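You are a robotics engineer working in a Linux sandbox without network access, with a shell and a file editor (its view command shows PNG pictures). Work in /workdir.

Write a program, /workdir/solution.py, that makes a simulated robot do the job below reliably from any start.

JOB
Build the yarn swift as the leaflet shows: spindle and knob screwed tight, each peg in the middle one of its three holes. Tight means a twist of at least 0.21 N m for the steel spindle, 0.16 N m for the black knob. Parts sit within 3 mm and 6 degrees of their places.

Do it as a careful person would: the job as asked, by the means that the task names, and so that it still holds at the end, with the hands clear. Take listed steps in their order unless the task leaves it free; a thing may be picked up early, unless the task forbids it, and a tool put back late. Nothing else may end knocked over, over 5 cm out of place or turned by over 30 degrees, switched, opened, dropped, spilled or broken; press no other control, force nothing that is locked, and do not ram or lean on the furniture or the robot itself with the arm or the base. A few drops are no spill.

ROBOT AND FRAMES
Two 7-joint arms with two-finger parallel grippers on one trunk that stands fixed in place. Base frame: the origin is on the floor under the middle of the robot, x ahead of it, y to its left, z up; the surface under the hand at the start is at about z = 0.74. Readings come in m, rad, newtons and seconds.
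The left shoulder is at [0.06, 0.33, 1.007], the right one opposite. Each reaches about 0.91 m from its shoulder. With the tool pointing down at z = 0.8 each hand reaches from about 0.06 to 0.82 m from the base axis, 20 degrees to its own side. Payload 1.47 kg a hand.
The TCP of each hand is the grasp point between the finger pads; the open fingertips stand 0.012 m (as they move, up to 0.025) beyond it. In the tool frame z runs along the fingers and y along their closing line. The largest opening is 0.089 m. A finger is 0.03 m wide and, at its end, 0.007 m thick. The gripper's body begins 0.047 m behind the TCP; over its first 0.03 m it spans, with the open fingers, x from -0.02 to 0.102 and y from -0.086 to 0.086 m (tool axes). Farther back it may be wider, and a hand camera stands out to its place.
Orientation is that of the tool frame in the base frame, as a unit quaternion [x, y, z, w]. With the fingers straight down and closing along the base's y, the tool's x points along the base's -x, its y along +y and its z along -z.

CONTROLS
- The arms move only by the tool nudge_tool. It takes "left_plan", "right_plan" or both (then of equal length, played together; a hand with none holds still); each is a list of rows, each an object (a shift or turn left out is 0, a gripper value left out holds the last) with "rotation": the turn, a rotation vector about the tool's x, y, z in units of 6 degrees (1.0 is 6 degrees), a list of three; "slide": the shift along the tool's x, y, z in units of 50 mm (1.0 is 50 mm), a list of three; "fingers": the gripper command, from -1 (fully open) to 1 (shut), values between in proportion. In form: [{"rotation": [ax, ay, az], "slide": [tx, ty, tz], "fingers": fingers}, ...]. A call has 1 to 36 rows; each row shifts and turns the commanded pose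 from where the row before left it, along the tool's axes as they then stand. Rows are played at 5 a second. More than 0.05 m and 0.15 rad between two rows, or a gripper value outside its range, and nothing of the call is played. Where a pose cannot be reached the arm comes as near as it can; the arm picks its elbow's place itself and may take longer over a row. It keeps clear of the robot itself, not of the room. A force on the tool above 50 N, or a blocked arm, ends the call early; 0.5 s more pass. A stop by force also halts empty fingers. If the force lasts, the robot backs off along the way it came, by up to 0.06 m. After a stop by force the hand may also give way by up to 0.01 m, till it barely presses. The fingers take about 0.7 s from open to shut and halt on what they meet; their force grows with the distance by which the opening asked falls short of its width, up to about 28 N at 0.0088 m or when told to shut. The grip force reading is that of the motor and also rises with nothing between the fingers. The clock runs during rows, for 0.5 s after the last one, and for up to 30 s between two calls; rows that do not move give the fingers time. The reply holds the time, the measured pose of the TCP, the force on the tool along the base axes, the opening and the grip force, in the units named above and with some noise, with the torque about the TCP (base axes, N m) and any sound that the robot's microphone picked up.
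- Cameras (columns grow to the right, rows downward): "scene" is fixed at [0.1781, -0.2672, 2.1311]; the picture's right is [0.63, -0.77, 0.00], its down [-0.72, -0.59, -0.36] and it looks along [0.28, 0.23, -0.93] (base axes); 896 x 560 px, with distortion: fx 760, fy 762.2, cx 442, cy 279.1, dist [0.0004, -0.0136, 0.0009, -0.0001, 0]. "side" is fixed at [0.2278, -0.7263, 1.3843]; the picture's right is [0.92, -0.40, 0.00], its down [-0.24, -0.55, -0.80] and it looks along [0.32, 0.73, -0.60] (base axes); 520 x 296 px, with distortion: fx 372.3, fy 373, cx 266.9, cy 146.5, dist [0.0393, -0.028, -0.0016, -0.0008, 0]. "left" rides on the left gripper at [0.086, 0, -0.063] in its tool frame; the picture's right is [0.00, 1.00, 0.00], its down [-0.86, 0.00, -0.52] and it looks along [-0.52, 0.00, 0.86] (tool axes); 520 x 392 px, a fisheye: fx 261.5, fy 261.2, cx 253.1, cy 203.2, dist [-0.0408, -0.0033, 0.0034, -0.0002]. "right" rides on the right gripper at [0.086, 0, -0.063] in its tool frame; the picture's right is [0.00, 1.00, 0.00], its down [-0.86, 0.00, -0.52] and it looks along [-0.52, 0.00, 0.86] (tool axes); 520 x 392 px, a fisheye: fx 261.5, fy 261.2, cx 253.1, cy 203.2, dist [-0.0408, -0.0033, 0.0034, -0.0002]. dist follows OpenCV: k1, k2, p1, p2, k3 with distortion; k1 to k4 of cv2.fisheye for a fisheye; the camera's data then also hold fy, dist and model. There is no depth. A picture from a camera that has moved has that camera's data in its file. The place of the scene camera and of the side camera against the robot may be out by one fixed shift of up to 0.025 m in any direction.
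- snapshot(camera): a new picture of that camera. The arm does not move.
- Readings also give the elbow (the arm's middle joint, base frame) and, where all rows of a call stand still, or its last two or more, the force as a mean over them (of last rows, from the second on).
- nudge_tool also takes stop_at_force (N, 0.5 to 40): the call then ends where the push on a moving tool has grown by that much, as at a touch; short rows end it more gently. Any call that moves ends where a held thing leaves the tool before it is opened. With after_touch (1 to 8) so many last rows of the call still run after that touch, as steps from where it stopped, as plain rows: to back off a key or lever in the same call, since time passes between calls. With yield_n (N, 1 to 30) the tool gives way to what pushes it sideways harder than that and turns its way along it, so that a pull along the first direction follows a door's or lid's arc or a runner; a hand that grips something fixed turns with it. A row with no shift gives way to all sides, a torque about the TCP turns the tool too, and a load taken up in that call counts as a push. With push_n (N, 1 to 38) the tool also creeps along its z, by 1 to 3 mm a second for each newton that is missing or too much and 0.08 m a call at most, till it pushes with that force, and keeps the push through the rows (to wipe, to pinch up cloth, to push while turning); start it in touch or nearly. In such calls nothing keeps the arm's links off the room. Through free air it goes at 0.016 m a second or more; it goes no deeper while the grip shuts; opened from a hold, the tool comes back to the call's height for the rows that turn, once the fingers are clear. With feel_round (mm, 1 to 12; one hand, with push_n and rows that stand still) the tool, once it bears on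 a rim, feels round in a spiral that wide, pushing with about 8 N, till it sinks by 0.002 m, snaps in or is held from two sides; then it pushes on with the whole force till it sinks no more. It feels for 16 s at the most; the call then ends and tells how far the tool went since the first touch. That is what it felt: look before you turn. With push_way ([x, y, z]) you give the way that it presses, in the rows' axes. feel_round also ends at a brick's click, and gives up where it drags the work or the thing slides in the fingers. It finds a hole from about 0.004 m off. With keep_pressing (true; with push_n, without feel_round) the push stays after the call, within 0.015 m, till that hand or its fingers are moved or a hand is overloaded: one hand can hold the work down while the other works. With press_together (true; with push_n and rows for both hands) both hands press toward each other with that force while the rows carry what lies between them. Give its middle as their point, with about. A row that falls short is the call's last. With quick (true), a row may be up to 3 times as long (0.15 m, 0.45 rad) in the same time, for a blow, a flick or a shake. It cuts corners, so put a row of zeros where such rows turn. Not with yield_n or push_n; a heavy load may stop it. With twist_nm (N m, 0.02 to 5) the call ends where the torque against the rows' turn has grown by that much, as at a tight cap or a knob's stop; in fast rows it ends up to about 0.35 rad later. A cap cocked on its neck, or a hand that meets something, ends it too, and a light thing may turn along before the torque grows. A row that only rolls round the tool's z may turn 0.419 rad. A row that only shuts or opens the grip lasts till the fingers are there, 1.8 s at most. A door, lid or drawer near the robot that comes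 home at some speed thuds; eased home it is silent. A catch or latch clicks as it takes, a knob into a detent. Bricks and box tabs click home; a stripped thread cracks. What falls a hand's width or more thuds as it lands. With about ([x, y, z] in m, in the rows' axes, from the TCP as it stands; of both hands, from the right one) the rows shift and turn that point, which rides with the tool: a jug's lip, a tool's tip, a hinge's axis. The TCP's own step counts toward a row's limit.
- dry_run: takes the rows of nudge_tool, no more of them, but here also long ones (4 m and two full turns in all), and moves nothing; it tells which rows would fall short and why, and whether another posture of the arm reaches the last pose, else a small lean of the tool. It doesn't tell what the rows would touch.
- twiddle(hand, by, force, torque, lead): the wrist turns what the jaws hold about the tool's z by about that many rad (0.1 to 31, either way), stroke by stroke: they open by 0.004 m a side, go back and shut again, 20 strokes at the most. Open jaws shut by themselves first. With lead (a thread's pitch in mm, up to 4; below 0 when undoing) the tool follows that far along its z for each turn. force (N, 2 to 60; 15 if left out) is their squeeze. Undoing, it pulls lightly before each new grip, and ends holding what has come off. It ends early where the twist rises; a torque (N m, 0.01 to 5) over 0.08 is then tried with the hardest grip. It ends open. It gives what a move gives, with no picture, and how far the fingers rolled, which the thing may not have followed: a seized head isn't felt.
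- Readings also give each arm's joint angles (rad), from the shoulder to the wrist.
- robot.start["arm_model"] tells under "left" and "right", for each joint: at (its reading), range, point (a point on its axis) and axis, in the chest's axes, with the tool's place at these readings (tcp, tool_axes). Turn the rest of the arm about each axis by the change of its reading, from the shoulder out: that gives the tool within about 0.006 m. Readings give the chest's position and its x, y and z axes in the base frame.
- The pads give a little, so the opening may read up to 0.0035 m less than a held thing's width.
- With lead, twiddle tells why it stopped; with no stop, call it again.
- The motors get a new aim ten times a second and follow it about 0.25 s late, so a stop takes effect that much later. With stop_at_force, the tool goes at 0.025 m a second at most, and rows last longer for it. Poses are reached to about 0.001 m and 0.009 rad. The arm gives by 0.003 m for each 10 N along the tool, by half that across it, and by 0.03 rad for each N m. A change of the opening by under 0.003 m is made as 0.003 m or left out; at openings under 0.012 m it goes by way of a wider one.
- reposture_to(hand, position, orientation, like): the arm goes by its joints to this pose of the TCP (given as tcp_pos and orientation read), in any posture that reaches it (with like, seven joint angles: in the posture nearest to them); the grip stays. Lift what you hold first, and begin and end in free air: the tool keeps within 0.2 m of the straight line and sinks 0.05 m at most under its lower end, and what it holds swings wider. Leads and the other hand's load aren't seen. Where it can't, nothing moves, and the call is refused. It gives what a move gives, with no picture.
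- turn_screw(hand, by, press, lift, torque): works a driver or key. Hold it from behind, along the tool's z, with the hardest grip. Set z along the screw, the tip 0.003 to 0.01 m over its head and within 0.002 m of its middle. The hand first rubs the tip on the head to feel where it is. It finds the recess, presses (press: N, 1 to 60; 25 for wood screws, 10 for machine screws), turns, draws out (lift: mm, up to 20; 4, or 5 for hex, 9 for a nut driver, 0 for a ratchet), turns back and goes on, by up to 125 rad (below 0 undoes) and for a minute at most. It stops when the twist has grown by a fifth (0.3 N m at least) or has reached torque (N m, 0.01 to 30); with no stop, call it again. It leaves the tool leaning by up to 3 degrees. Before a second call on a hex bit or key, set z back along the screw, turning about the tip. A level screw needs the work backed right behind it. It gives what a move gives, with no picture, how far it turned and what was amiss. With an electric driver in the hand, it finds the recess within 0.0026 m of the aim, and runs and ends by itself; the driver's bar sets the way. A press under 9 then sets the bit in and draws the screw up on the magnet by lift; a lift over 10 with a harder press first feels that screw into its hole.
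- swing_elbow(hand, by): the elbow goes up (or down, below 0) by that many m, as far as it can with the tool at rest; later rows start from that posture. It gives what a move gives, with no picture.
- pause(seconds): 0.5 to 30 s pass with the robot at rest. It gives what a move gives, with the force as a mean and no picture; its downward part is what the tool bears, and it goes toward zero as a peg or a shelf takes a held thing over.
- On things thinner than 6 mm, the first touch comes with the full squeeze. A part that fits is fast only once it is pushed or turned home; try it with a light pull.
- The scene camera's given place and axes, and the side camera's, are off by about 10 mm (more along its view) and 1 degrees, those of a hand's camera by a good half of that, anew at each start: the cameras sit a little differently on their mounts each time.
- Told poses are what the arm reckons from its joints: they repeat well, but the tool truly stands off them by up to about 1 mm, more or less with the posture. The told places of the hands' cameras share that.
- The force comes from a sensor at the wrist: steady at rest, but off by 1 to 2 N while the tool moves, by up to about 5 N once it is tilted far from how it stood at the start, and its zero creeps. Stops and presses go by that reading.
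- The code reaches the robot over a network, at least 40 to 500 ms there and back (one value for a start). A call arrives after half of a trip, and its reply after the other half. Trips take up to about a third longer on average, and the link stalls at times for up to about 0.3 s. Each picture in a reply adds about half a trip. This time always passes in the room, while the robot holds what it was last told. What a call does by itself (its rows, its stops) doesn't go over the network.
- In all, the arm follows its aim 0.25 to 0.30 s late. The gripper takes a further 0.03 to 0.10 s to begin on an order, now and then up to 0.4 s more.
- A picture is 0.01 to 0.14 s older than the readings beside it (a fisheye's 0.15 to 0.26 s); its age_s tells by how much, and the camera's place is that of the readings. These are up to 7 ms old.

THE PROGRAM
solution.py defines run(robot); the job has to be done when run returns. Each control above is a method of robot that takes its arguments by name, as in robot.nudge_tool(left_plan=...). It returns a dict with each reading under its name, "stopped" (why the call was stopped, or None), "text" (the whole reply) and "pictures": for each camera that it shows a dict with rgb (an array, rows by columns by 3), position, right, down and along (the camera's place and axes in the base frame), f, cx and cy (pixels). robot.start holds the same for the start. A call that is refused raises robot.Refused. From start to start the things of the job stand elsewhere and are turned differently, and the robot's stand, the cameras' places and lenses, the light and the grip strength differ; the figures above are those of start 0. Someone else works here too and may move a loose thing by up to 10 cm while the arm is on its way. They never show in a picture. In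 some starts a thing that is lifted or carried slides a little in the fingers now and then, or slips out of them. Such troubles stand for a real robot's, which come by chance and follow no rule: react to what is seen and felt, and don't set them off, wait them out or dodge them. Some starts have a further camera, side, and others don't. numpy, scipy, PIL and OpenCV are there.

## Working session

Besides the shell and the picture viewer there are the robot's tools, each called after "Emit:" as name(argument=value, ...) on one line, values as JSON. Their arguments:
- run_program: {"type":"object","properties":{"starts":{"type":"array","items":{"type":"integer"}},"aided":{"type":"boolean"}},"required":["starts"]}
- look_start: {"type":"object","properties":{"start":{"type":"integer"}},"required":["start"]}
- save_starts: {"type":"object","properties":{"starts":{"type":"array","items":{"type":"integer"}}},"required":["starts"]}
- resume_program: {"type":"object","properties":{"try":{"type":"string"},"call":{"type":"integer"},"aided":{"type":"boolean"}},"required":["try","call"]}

Start 0 reads:
time_s: 0.0
left_tcp_pos: [0.4664, 0.2499, 1.0088]
left_orientation: [0.0, 1.0, 0.0, 0.001]
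left_contact_force: [0.0, 0.0, 0.0]
left_moment: [0.0, 0.0, 0.0]
left_gripper_width: 0.0888
left_grip_force: 0.0
left_joint angles: [1.354, -0.431, -0.998, 2.128, -0.375, 1.278, -2.628]
left_elbow: [0.0821, 0.434, 1.2849]
right_tcp_pos: [0.4302, -0.1699, 1.0743]
right_orientation: [0.0, 1.0, 0.0, 0.0]
right_contact_force: [0.0, 0.0, 0.0]
right_moment: [0.0, 0.0, 0.0]
right_gripper_width: 0.0888
right_grip_force: 0.1
right_joint angles: [1.468, -0.435, -0.853, 1.988, -0.326, 1.456, -2.438]
right_elbow: [0.0901, -0.426, 1.2869]
chest position: [0.0001, 0.0, 1.0069]
chest axes: [[1.0, 0.0004, 0.0], [-0.0004, 1.0, 0.0], [0.0, 0.0, 1.0]]
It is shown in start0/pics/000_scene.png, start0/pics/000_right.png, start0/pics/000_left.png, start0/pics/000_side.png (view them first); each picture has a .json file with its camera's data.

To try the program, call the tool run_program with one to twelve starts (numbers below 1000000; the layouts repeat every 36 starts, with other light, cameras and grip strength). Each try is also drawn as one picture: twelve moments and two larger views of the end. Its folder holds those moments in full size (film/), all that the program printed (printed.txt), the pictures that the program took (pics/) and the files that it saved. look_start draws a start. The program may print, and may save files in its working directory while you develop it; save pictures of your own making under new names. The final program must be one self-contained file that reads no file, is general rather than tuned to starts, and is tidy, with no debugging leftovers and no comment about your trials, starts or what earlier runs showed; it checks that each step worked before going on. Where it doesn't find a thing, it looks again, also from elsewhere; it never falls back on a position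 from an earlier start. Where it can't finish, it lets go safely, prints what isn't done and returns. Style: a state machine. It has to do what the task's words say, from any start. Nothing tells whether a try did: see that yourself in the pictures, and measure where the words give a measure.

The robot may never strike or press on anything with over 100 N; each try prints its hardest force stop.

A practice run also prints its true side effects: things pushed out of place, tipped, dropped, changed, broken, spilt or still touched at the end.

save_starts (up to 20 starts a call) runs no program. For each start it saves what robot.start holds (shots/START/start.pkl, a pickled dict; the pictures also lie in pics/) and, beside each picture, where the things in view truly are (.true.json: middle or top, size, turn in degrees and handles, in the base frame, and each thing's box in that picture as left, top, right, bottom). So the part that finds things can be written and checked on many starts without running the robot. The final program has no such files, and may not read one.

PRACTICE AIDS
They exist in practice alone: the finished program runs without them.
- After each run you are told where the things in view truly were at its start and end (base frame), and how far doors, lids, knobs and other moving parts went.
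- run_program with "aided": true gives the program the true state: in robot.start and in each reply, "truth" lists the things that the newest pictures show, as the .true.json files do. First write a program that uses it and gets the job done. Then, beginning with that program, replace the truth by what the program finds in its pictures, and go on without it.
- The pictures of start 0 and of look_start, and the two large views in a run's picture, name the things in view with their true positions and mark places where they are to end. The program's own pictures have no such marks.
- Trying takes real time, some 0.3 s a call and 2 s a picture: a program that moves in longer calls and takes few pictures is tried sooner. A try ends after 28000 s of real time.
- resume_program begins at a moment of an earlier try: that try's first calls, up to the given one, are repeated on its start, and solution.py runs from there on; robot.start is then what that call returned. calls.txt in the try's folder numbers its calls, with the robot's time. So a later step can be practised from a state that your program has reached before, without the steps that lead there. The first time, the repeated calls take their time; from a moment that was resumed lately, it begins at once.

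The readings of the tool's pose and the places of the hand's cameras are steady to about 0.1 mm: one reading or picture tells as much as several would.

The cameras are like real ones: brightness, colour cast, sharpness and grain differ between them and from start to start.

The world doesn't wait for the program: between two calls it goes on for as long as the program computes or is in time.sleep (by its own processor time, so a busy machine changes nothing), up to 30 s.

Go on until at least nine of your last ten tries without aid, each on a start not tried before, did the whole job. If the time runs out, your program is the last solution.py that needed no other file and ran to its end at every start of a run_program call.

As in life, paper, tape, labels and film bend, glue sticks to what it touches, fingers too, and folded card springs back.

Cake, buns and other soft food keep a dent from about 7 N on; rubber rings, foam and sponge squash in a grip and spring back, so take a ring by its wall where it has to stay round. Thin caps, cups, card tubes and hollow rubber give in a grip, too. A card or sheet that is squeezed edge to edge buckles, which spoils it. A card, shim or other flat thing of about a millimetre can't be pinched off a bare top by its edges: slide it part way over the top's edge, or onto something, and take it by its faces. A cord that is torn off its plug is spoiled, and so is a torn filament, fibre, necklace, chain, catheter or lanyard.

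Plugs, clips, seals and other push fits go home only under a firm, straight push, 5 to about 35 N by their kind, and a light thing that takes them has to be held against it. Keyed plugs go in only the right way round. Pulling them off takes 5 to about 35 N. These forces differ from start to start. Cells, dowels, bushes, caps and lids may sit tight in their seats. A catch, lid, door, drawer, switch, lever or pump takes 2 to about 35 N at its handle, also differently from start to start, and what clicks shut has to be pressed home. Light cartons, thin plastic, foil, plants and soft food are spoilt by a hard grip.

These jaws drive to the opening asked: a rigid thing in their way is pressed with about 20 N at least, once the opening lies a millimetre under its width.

```bash
cd /workdir; ls -laR . | head -50; nproc; free -g; python3 -c "import sys, numpy, scipy, cv2; print(sys.version, numpy.__version__, scipy.__version__, cv2.__version__)"
```

```text
.:
total 16
drwxr-xr-x  4 agent agent 4096 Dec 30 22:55 .
drwxr-xr-x 22 root  root  4096 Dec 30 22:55 ..
drwxr-xr-x  2 agent agent 4096 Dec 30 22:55 pics
drwxr-xr-x  3 agent agent 4096 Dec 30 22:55 start0

./pics:
total 8
drwxr-xr-x 2 agent agent 4096 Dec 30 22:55 .
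drwxr-xr-x 4 agent agent 4096 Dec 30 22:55 ..

./start0:
total 12
drwxr-xr-x 3 agent agent 4096 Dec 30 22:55 .
drwxr-xr-x 4 agent agent 4096 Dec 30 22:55 ..
drwxr-xr-x 2 agent agent 4096 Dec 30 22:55 pics

./start0/pics:
total 1396
drwxr-xr-x 2 agent agent   4096 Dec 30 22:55 .
drwxr-xr-x 3 agent agent   4096 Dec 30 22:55 ..
-rw-r--r-- 1 agent agent    275 Jan  1  1970 000_left.json
-rw-r--r-- 1 agent agent 256164 Jan  1  1970 000_left.png
-rw-r--r-- 1 agent agent    274 Jan  1  1970 000_right.json
-rw-r--r-- 1 agent agent 290805 Jan  1  1970 000_right.png
-rw-r--r-- 1 agent agent    278 Jan  1  1970 000_scene.json
-rw-r--r-- 1 agent agent 593727 Jan  1  1970 000_scene.png
-rw-r--r-- 1 agent agent    278 Jan  1  1970 000_side.json
-rw-r--r-- 1 agent agent 259499 Jan  1  1970 000_side.png
2
               total        used        free      shared  buff/cache   available
Mem:               3           0           3           0           0           3
Swap:              0           0           0
3.13.15 (main, Aug  5 2026, 12:25:43) [GCC 15.3.0] 2.3.5 1.16.1 4.12.0
```

View /workdir/start0/pics/000_scene.png

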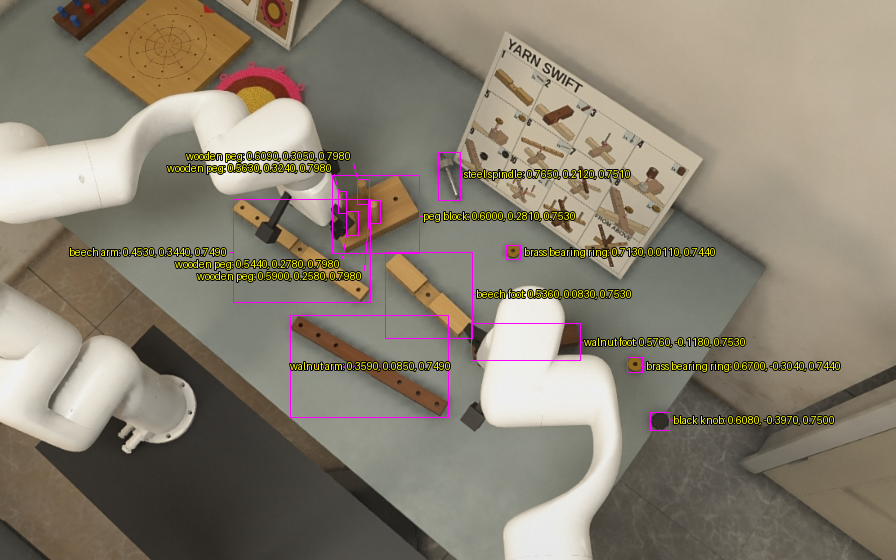

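View /workdir/start0/pics/000_right.png

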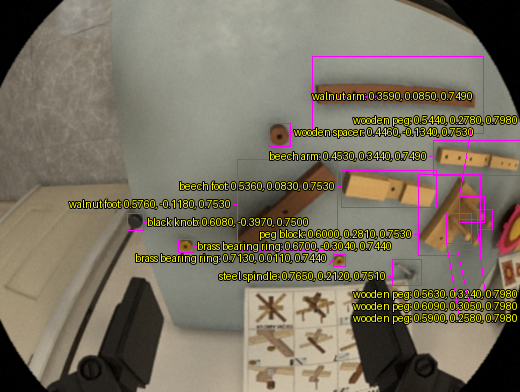

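View /workdir/start0/pics/000_left.png

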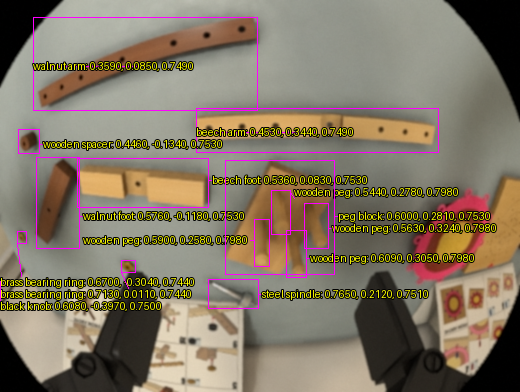

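View /workdir/start0/pics/000_side.png

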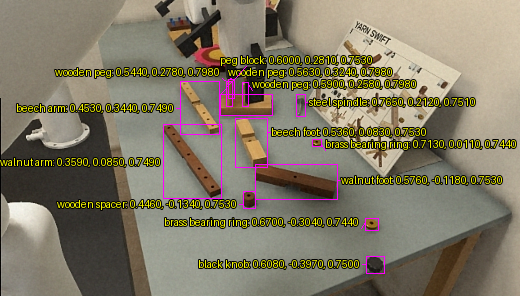

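Emit:
save_starts(starts=[0,1,2,3,4,5,6,7,8,9,10,11,12,13,14,15,16,17])

```text
shots/0: start.pkl, pics/000_scene.true.json, pics/000_right.true.json, pics/000_left.true.json, pics/000_side.true.json
shots/1: start.pkl, pics/000_scene.true.json, pics/000_right.true.json, pics/000_left.true.json, pics/000_side.true.json
shots/2: start.pkl, pics/000_scene.true.json, pics/000_right.true.json, pics/000_left.true.json, pics/000_side.true.json
shots/3: start.pkl, pics/000_scene.true.json, pics/000_right.true.json, pics/000_left.true.json, pics/000_side.true.json
shots/4: start.pkl, pics/000_scene.true.json, pics/000_right.true.json, pics/000_left.true.json, pics/000_side.true.json
shots/5: start.pkl, pics/000_scene.true.json, pics/000_right.true.json, pics/000_left.true.json, pics/000_side.true.json
shots/6: start.pkl, pics/000_scene.true.json, pics/000_right.true.json, pics/000_left.true.json, pics/000_side.true.json
shots/7: start.pkl, pics/000_scene.true.json, pics/000_right.true.json, pics/000_left.true.json, pics/000_side.true.json
shots/8: start.pkl, pics/000_scene.true.json, pics/000_right.true.json, pics/000_left.true.json, pics/000_side.true.json
shots/9: start.pkl, pics/000_scene.true.json, pics/000_right.true.json, pics/000_left.true.json, pics/000_side.true.json
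shots/10: start.pkl, pics/000_scene.true.json, pics/000_right.true.json, pics/000_left.true.json, pics/000_side.true.json
shots/11: start.pkl, pics/000_scene.true.json, pics/000_right.true.json, pics/000_left.true.json, pics/000_side.true.json
shots/12: start.pkl, pics/000_scene.true.json, pics/000_right.true.json, pics/000_left.true.json, pics/000_side.true.json
shots/13: start.pkl, pics/000_scene.true.json, pics/000_right.true.json, pics/000_left.true.json, pics/000_side.true.json
shots/14: start.pkl, pics/000_scene.true.json, pics/000_right.true.json, pics/000_left.true.json, pics/000_side.true.json
shots/15: start.pkl, pics/000_scene.true.json, pics/000_right.true.json, pics/000_left.true.json, pics/000_side.true.json
shots/16: start.pkl, pics/000_scene.true.json, pics/000_right.true.json, pics/000_left.true.json, pics/000_side.true.json
shots/17: start.pkl, pics/000_scene.true.json, pics/000_right.true.json, pics/000_left.true.json, pics/000_side.true.json
```

```bash
cd /workdir; cat start0/pics/*.json; ls -R shots | head -40
```

```text
{"position": [0.3793, 0.2496, 1.0724], "right": [-0.0003, 1.0, -0.0002], "down": [0.8551, 0.0004, 0.5183], "along": [0.5183, -0.0001, -0.8551], "f": 261.5, "cx": 253.1, "cy": 203.2, "fy": 261.2, "dist": [-0.0408, -0.0033, 0.0034, -0.0002], "model": "fisheye", "age_s": 0.224}{"position": [0.3438, -0.1696, 1.138], "right": [-0.0018, 1.0, -0.0005], "down": [0.8554, 0.0018, 0.5179], "along": [0.5179, 0.0005, -0.8554], "f": 261.5, "cx": 253.1, "cy": 203.2, "fy": 261.2, "dist": [-0.0408, -0.0033, 0.0034, -0.0002], "model": "fisheye", "age_s": 0.188}{"position": [0.1781, -0.2672, 2.1311], "right": [0.6328, -0.7743, 0.0], "down": [-0.7212, -0.5895, -0.3639], "along": [0.2817, 0.2303, -0.9315], "f": 760.0, "cx": 442.0, "cy": 279.1, "fy":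 762.2, "dist": [0.0004, -0.0136, 0.0009, -0.0001, 0], "model": "radial", "age_s": 0.085}{"position": [0.2278, -0.7263, 1.3843], "right": [0.9179, -0.3967, 0.0], "down": [-0.2391, -0.5533, -0.7979], "along": [0.3166, 0.7324, -0.6028], "f": 372.3, "cx": 266.9, "cy": 146.5, "fy": 373.0, "dist": [0.0393, -0.028, -0.0016, -0.0008, 0], "model": "radial", "age_s": 0.079}shots:
0
1
10
11
12
13
14
15
16
17
2
3
4
5
6
7
8
9

shots/0:
pics
start.pkl

shots/0/pics:
000_left.json
000_left.png
000_left.true.json
000_right.json
000_right.png
000_right.true.json
000_scene.json
000_scene.png
000_scene.true.json
000_side.json
000_side.png
000_side.true.json

shots/1:
pics
```

```bash
cd /workdir; cat shots/0/pics/000_scene.true.json; echo; python3 -c "
import pickle
s=pickle.load(open('shots/0/start.pkl','rb'))
for k,v in s.items():
    if k=='pictures':
        for c,p in v.items(): print(c,{a:(b.shape if a=='rgb' else b) for a,b in p.items()})
    else: print(k,repr(v))
"
```

```text
{"time_s": 0.0, "things": [{"name": "beech foot", "centre": [0.536, 0.083, 0.753], "size": [0.2, 0.038, 0.026], "yaw": 84.0, "tilt": 0, "foot_top_z": [0.74, 0.766], "box": [385, 252, 472, 338]}, {"name": "walnut foot", "centre": [0.576, -0.118, 0.753], "size": [0.2, 0.038, 0.026], "yaw": -43.0, "tilt": 0, "foot_top_z": [0.74, 0.766], "box": [471, 323, 580, 360]}, {"name": "beech arm", "centre": [0.453, 0.344, 0.749], "size": [0.33, 0.028, 0.018], "yaw": 92.0, "tilt": 0, "foot_top_z": [0.74, 0.758], "box": [233, 199, 370, 302]}, {"name": "walnut arm", "centre": [0.359, 0.085, 0.749], "size": [0.33, 0.028, 0.018], "yaw": -82.0, "tilt": 0, "foot_top_z": [0.74, 0.758], "box": [290, 315, 448, 417]}, {"name": "wooden spacer", "centre": [0.446, -0.134, 0.753], "size": [0.028, 0.028, 0.026], "yaw": 60.0, "tilt":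 0, "foot_top_z": [0.74, 0.766]}, {"name": "brass bearing ring", "centre": [0.67, -0.304, 0.744], "size": [0.027, 0.027, 0.008], "yaw": -159.0, "tilt": 0, "foot_top_z": [0.74, 0.748], "box": [627, 357, 642, 372]}, {"name": "brass bearing ring", "centre": [0.713, 0.011, 0.744], "size": [0.027, 0.027, 0.008], "yaw": -55.0, "tilt": 0, "foot_top_z": [0.74, 0.748], "box": [506, 245, 520, 259]}, {"name": "wooden peg", "centre": [0.563, 0.324, 0.798], "size": [0.017, 0.017, 0.094], "yaw": 67.0, "tilt": 0, "foot_top_z": [0.751, 0.845], "box": [338, 191, 346, 213]}, {"name": "wooden peg", "centre": [0.544, 0.278, 0.798], "size": [0.017, 0.017, 0.094], "yaw": 67.0, "tilt": 0, "foot_top_z": [0.751, 0.845], "box": [346, 211, 358, 235]}, {"name": "wooden peg", "centre": [0.609, 0.305, 0.798], "size": [0.017, 0.017, 0.094], "yaw": 67.0, "tilt": 0, "foot_top_z": [0.751, 0.845], "box": [357, 179, 369, 204]}, {"name": "wooden peg", "centre": [0.59, 0.258, 0.798], "size": [0.017, 0.017, 0.094], "yaw": 67.0, "tilt": 0, "foot_top_z": [0.751, 0.845], "box": [368, 200, 380, 223]}, {"name": "steel spindle", "centre": [0.765, 0.212, 0.751], "size": [0.03, 0.03, 0.108], "yaw": -73.0, "tilt": 98, "foot_top_z": [0.727, 0.776], "box": [438, 152, 460, 200]}, {"name": "black knob", "centre": [0.608, -0.397, 0.75], "size": [0.03, 0.029, 0.02], "yaw": 164.0, "tilt": 0, "foot_top_z": [0.74, 0.76], "box": [650, 412, 669, 430]}, {"name": "peg block", "centre": [0.6, 0.281, 0.753], "size": [0.095, 0.165, 0.026], "yaw": -113.0, "tilt": 0, "foot_top_z": [0.74, 0.766], "box": [332, 175, 419, 253]}]}
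stopped None
text 'time_s: 0.0\nleft_tcp_pos: [0.4664, 0.2499, 1.0088]\nleft_orientation: [0.0, 1.0, 0.0, 0.001]\nleft_contact_force: [0.0, 0.0, 0.0]\nleft_moment: [0.0, 0.0, 0.0]\nleft_gripper_width: 0.0888\nleft_grip_force: 0.0\nleft_joint angles: [1.354, -0.431, -0.998, 2.128, -0.375, 1.278, -2.628]\nleft_elbow: [0.0821, 0.434, 1.2849]\nright_tcp_pos: [0.4302, -0.1699, 1.0743]\nright_orientation: [0.0, 1.0, 0.0, 0.0]\nright_contact_force: [0.0, 0.0, 0.0]\nright_moment: [0.0, 0.0, 0.0]\nright_gripper_width: 0.0888\nright_grip_force: 0.1\nright_joint angles: [1.468, -0.435, -0.853, 1.988, -0.326, 1.456, -2.438]\nright_elbow: [0.0901, -0.426, 1.2869]\nchest position: [0.0001, 0.0, 1.0069]\nchest axes: [[1.0, 0.0004, 0.0], [-0.0004, 1.0, 0.0], [0.0, 0.0, 1.0]]'
time_s 0.0
left_tcp_pos [0.4664, 0.2499, 1.0088]
left_orientation [0.0, 1.0, 0.0, 0.001]
left_contact_force [0.0, 0.0, 0.0]
left_moment [0.0, 0.0, 0.0]
left_gripper_width 0.0888
left_grip_force 0.0
left_joint angles [1.354, -0.431, -0.998, 2.128, -0.375, 1.278, -2.628]
left_elbow [0.0821, 0.434, 1.2849]
right_tcp_pos [0.4302, -0.1699, 1.0743]
right_orientation [0.0, 1.0, 0.0, 0.0]
right_contact_force [0.0, 0.0, 0.0]
right_moment [0.0, 0.0, 0.0]
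right_gripper_width 0.0888
right_grip_force 0.1
right_joint angles [1.468, -0.435, -0.853, 1.988, -0.326, 1.456, -2.438]
right_elbow [0.0901, -0.426, 1.2869]
chest position [0.0001, 0.0, 1.0069]
chest axes [[1.0, 0.0004, 0.0], [-0.0004, 1.0, 0.0], [0.0, 0.0, 1.0]]
scene {'position': array([ 0.1781, -0.2672,  2.1311]), 'right': array([ 0.6328, -0.7743,  0.    ]), 'down': array([-0.7212, -0.5895, -0.3639]), 'along': array([ 0.2817,  0.2303, -0.9315]), 'f': 760.0, 'cx': 442.0, 'cy': 279.1, 'fy': 762.2, 'dist': array([ 0.0004, -0.0136,  0.0009, -0.0001,  0.    ]), 'model': 'radial', 'age_s': 0.085, 'rgb': (560, 896, 3)}
right {'position': array([ 0.3438, -0.1696,  1.138 ]), 'right': array([-1.8e-03,  1.0e+00, -5.0e-04]), 'down': array([0.8554, 0.0018, 0.5179]), 'along': array([ 5.179e-01,  5.000e-04, -8.554e-01]), 'f': 261.5, 'cx': 253.1, 'cy': 203.2, 'fy': 261.2, 'dist': array([-0.0408, -0.0033,  0.0034, -0.0002]), 'model': 'fisheye', 'age_s': 0.188, 'rgb': (392, 520, 3)}
left {'position': array([0.3793, 0.2496, 1.0724]), 'right': array([-3.e-04,  1.e+00, -2.e-04]), 'down': array([8.551e-01, 4.000e-04, 5.183e-01]), 'along': array([ 5.183e-01, -1.000e-04, -8.551e-01]), 'f': 261.5, 'cx': 253.1, 'cy': 203.2, 'fy': 261.2, 'dist': array([-0.0408, -0.0033,  0.0034, -0.0002]), 'model': 'fisheye', 'age_s': 0.224, 'rgb': (392, 520, 3)}
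side {'position': array([ 0.2278, -0.7263,  1.3843]), 'right': array([ 0.9179, -0.3967,  0.    ]), 'down': array([-0.2391, -0.5533, -0.7979]), 'along': array([ 0.3166,  0.7324, -0.6028]), 'f': 372.3, 'cx': 266.9, 'cy': 146.5, 'fy': 373.0, 'dist': array([ 0.0393, -0.028 , -0.0016, -0.0008,  0.    ]), 'model': 'radial', 'age_s': 0.079, 'rgb': (296, 520, 3)}
arm_model {'left': {'at': [1.35507, -0.43075, -0.9985, 2.12703, -0.37525, 1.27793, -2.62899], 'range': [[-3.05433, 3.05433], [-2.02458, 2.05949], [-3.05433, 3.05433], [-0.05236, 3.15905], [-3.05433, 3.05433], [-1.65806, 3.10669], [-3.05433, 3.05433]], 'point': [[0.06, 0.33, 0.0], [0.06, 0.33, 0.0], [0.0338, 0.4495, 0.2662], [0.0824, 0.4337, 0.2781], [0.4001, 0.2871, 0.2486], [0.4001, 0.2871, 0.2486], [0.4664, 0.2497, 0.1517]], 'axis': [[0.0, 0.0, -1.0], [0.9768, 0.2141, 0.0], [0.0894, -0.4079, -0.9086], [0.3654, 0.8621, -0.3511], [-0.8341, 0.4707, 0.2877], [0.4915, 0.8709, 0.0], [-0.0009, 0.0005, 1.0]], 'slides': [False, False, False, False, False, False, False], 'tcp': [0.4666, 0.2496, 0.0019], 'tool_axes': [[-1.0, 0.0012, -0.0009], [0.0012, 1.0, -0.0005], [0.0009, -0.0005, -1.0]]}, 'right': {'at': [1.46852, -0.43476, -0.85259, 1.98863, -0.32568, 1.45578, -2.43857], 'range': [[-3.05433, 3.05433], [-2.02458, 2.05949], [-3.05433, 3.05433], [-0.05236, 3.15905], [-3.05433, 3.05433], [-1.65806, 3.10669], [-3.05433, 3.05433]], 'point': [[0.06, -0.33, 0.0], [0.06, -0.33, 0.0], [0.0474, -0.4528, 0.2657], [0.0899, -0.4256, 0.2803], [0.3719, -0.219, 0.314], [0.3719, -0.219, 0.314], [0.4299, -0.1699, 0.217]], 'axis': [[0.0, 0.0, 1.0], [-0.9948, 0.1021, 0.0], [-0.043, -0.4189, 0.907], [-0.5849, 0.7466, 0.3171], [0.7578, 0.6424, -0.1147], [-0.6467, 0.7627, -0.0008], [0.0006, -0.0006, -1.0]], 'slides': [False, False, False, False, False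, False, False], 'tcp': [0.43, -0.17, 0.0672], 'tool_axes': [[-1.0, -0.0002, -0.0006], [-0.0002, 1.0, -0.0006], [0.0006, -0.0006, -1.0]]}}
```

Emit:
save_starts(starts=[18,19,20,21,22,23,24,25,26,27,28,29,30,31,32,33,34,35])

```text
shots/18: start.pkl, pics/000_scene.true.json, pics/000_right.true.json, pics/000_left.true.json, pics/000_side.true.json
shots/19: start.pkl, pics/000_scene.true.json, pics/000_right.true.json, pics/000_left.true.json, pics/000_side.true.json
shots/20: start.pkl, pics/000_scene.true.json, pics/000_right.true.json, pics/000_left.true.json, pics/000_side.true.json
shots/21: start.pkl, pics/000_scene.true.json, pics/000_right.true.json, pics/000_left.true.json, pics/000_side.true.json
shots/22: start.pkl, pics/000_scene.true.json, pics/000_right.true.json, pics/000_left.true.json, pics/000_side.true.json
shots/23: start.pkl, pics/000_scene.true.json, pics/000_right.true.json, pics/000_left.true.json, pics/000_side.true.json
shots/24: start.pkl, pics/000_scene.true.json, pics/000_right.true.json, pics/000_left.true.json, pics/000_side.true.json
shots/25: start.pkl, pics/000_scene.true.json, pics/000_right.true.json, pics/000_left.true.json, pics/000_side.true.json
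shots/26: start.pkl, pics/000_scene.true.json, pics/000_right.true.json, pics/000_left.true.json, pics/000_side.true.json
shots/27: start.pkl, pics/000_scene.true.json, pics/000_right.true.json, pics/000_left.true.json, pics/000_side.true.json
shots/28: start.pkl, pics/000_scene.true.json, pics/000_right.true.json, pics/000_left.true.json, pics/000_side.true.json
shots/29: start.pkl, pics/000_scene.true.json, pics/000_right.true.json, pics/000_left.true.json, pics/000_side.true.json
shots/30: start.pkl, pics/000_scene.true.json, pics/000_right.true.json, pics/000_left.true.json, pics/000_side.true.json
shots/31: start.pkl, pics/000_scene.true.json, pics/000_right.true.json, pics/000_left.true.json, pics/000_side.true.json
shots/32: start.pkl, pics/000_scene.true.json, pics/000_right.true.json, pics/000_left.true.json, pics/000_side.true.json
shots/33: start.pkl, pics/000_scene.true.json, pics/000_right.true.json, pics/000_left.true.json, pics/000_side.true.json
shots/34: start.pkl, pics/000_scene.true.json, pics/000_right.true.json, pics/000_left.true.json, pics/000_side.true.json
shots/35: start.pkl, pics/000_scene.true.json, pics/000_right.true.json, pics/000_left.true.json, pics/000_side.true.json
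```

```bash
cd /workdir; mkdir -p tmp dev; cat > dev/mosaic.py <<'E'
import cv2, numpy as np, sys
def mosaic(ims, cols, scale=1.0):
    ims=[cv2.resize(i,None,fx=scale,fy=scale,interpolation=cv2.INTER_AREA if scale<1 else cv2.INTER_CUBIC) for i in ims]
    h=max(i.shape[0] for i in ims); w=max(i.shape[1] for i in ims)
    rows=(len(ims)+cols-1)//cols
    out=np.zeros((rows*h,cols*w,3),np.uint8)
    for k,i in enumerate(ims):
        r,c=divmod(k,cols); out[r*h:r*h+i.shape[0],c*w:c*w+i.shape[1]]=i
    return out
if __name__=='__main__':
    out,cols,scale=sys.argv[1],int(sys.argv[2]),float(sys.argv[3])
    ims=[]
    for f in sys.argv[4:]:
        i=cv2.imread(f)
        if i is None: continue
        cv2.putText(i,f[-28:],(4,16),0,0.5,(0,255,255),1); ims.append(i)
    cv2.imwrite(out,mosaic(ims,cols,scale))
E
python3 dev/mosaic.py tmp/m.png 2 1 shots/{0,1,2,3,4,5}/pics/000_scene.png
python3 -c "
import cv2
i=cv2.imread('shots/0/pics/000_scene.png')
cv2.imwrite('tmp/l.png',cv2.resize(i[20:300,440:720],None,fx=4,fy=4,interpolation=cv2.INTER_CUBIC))
"
```

```text
(no output)
```

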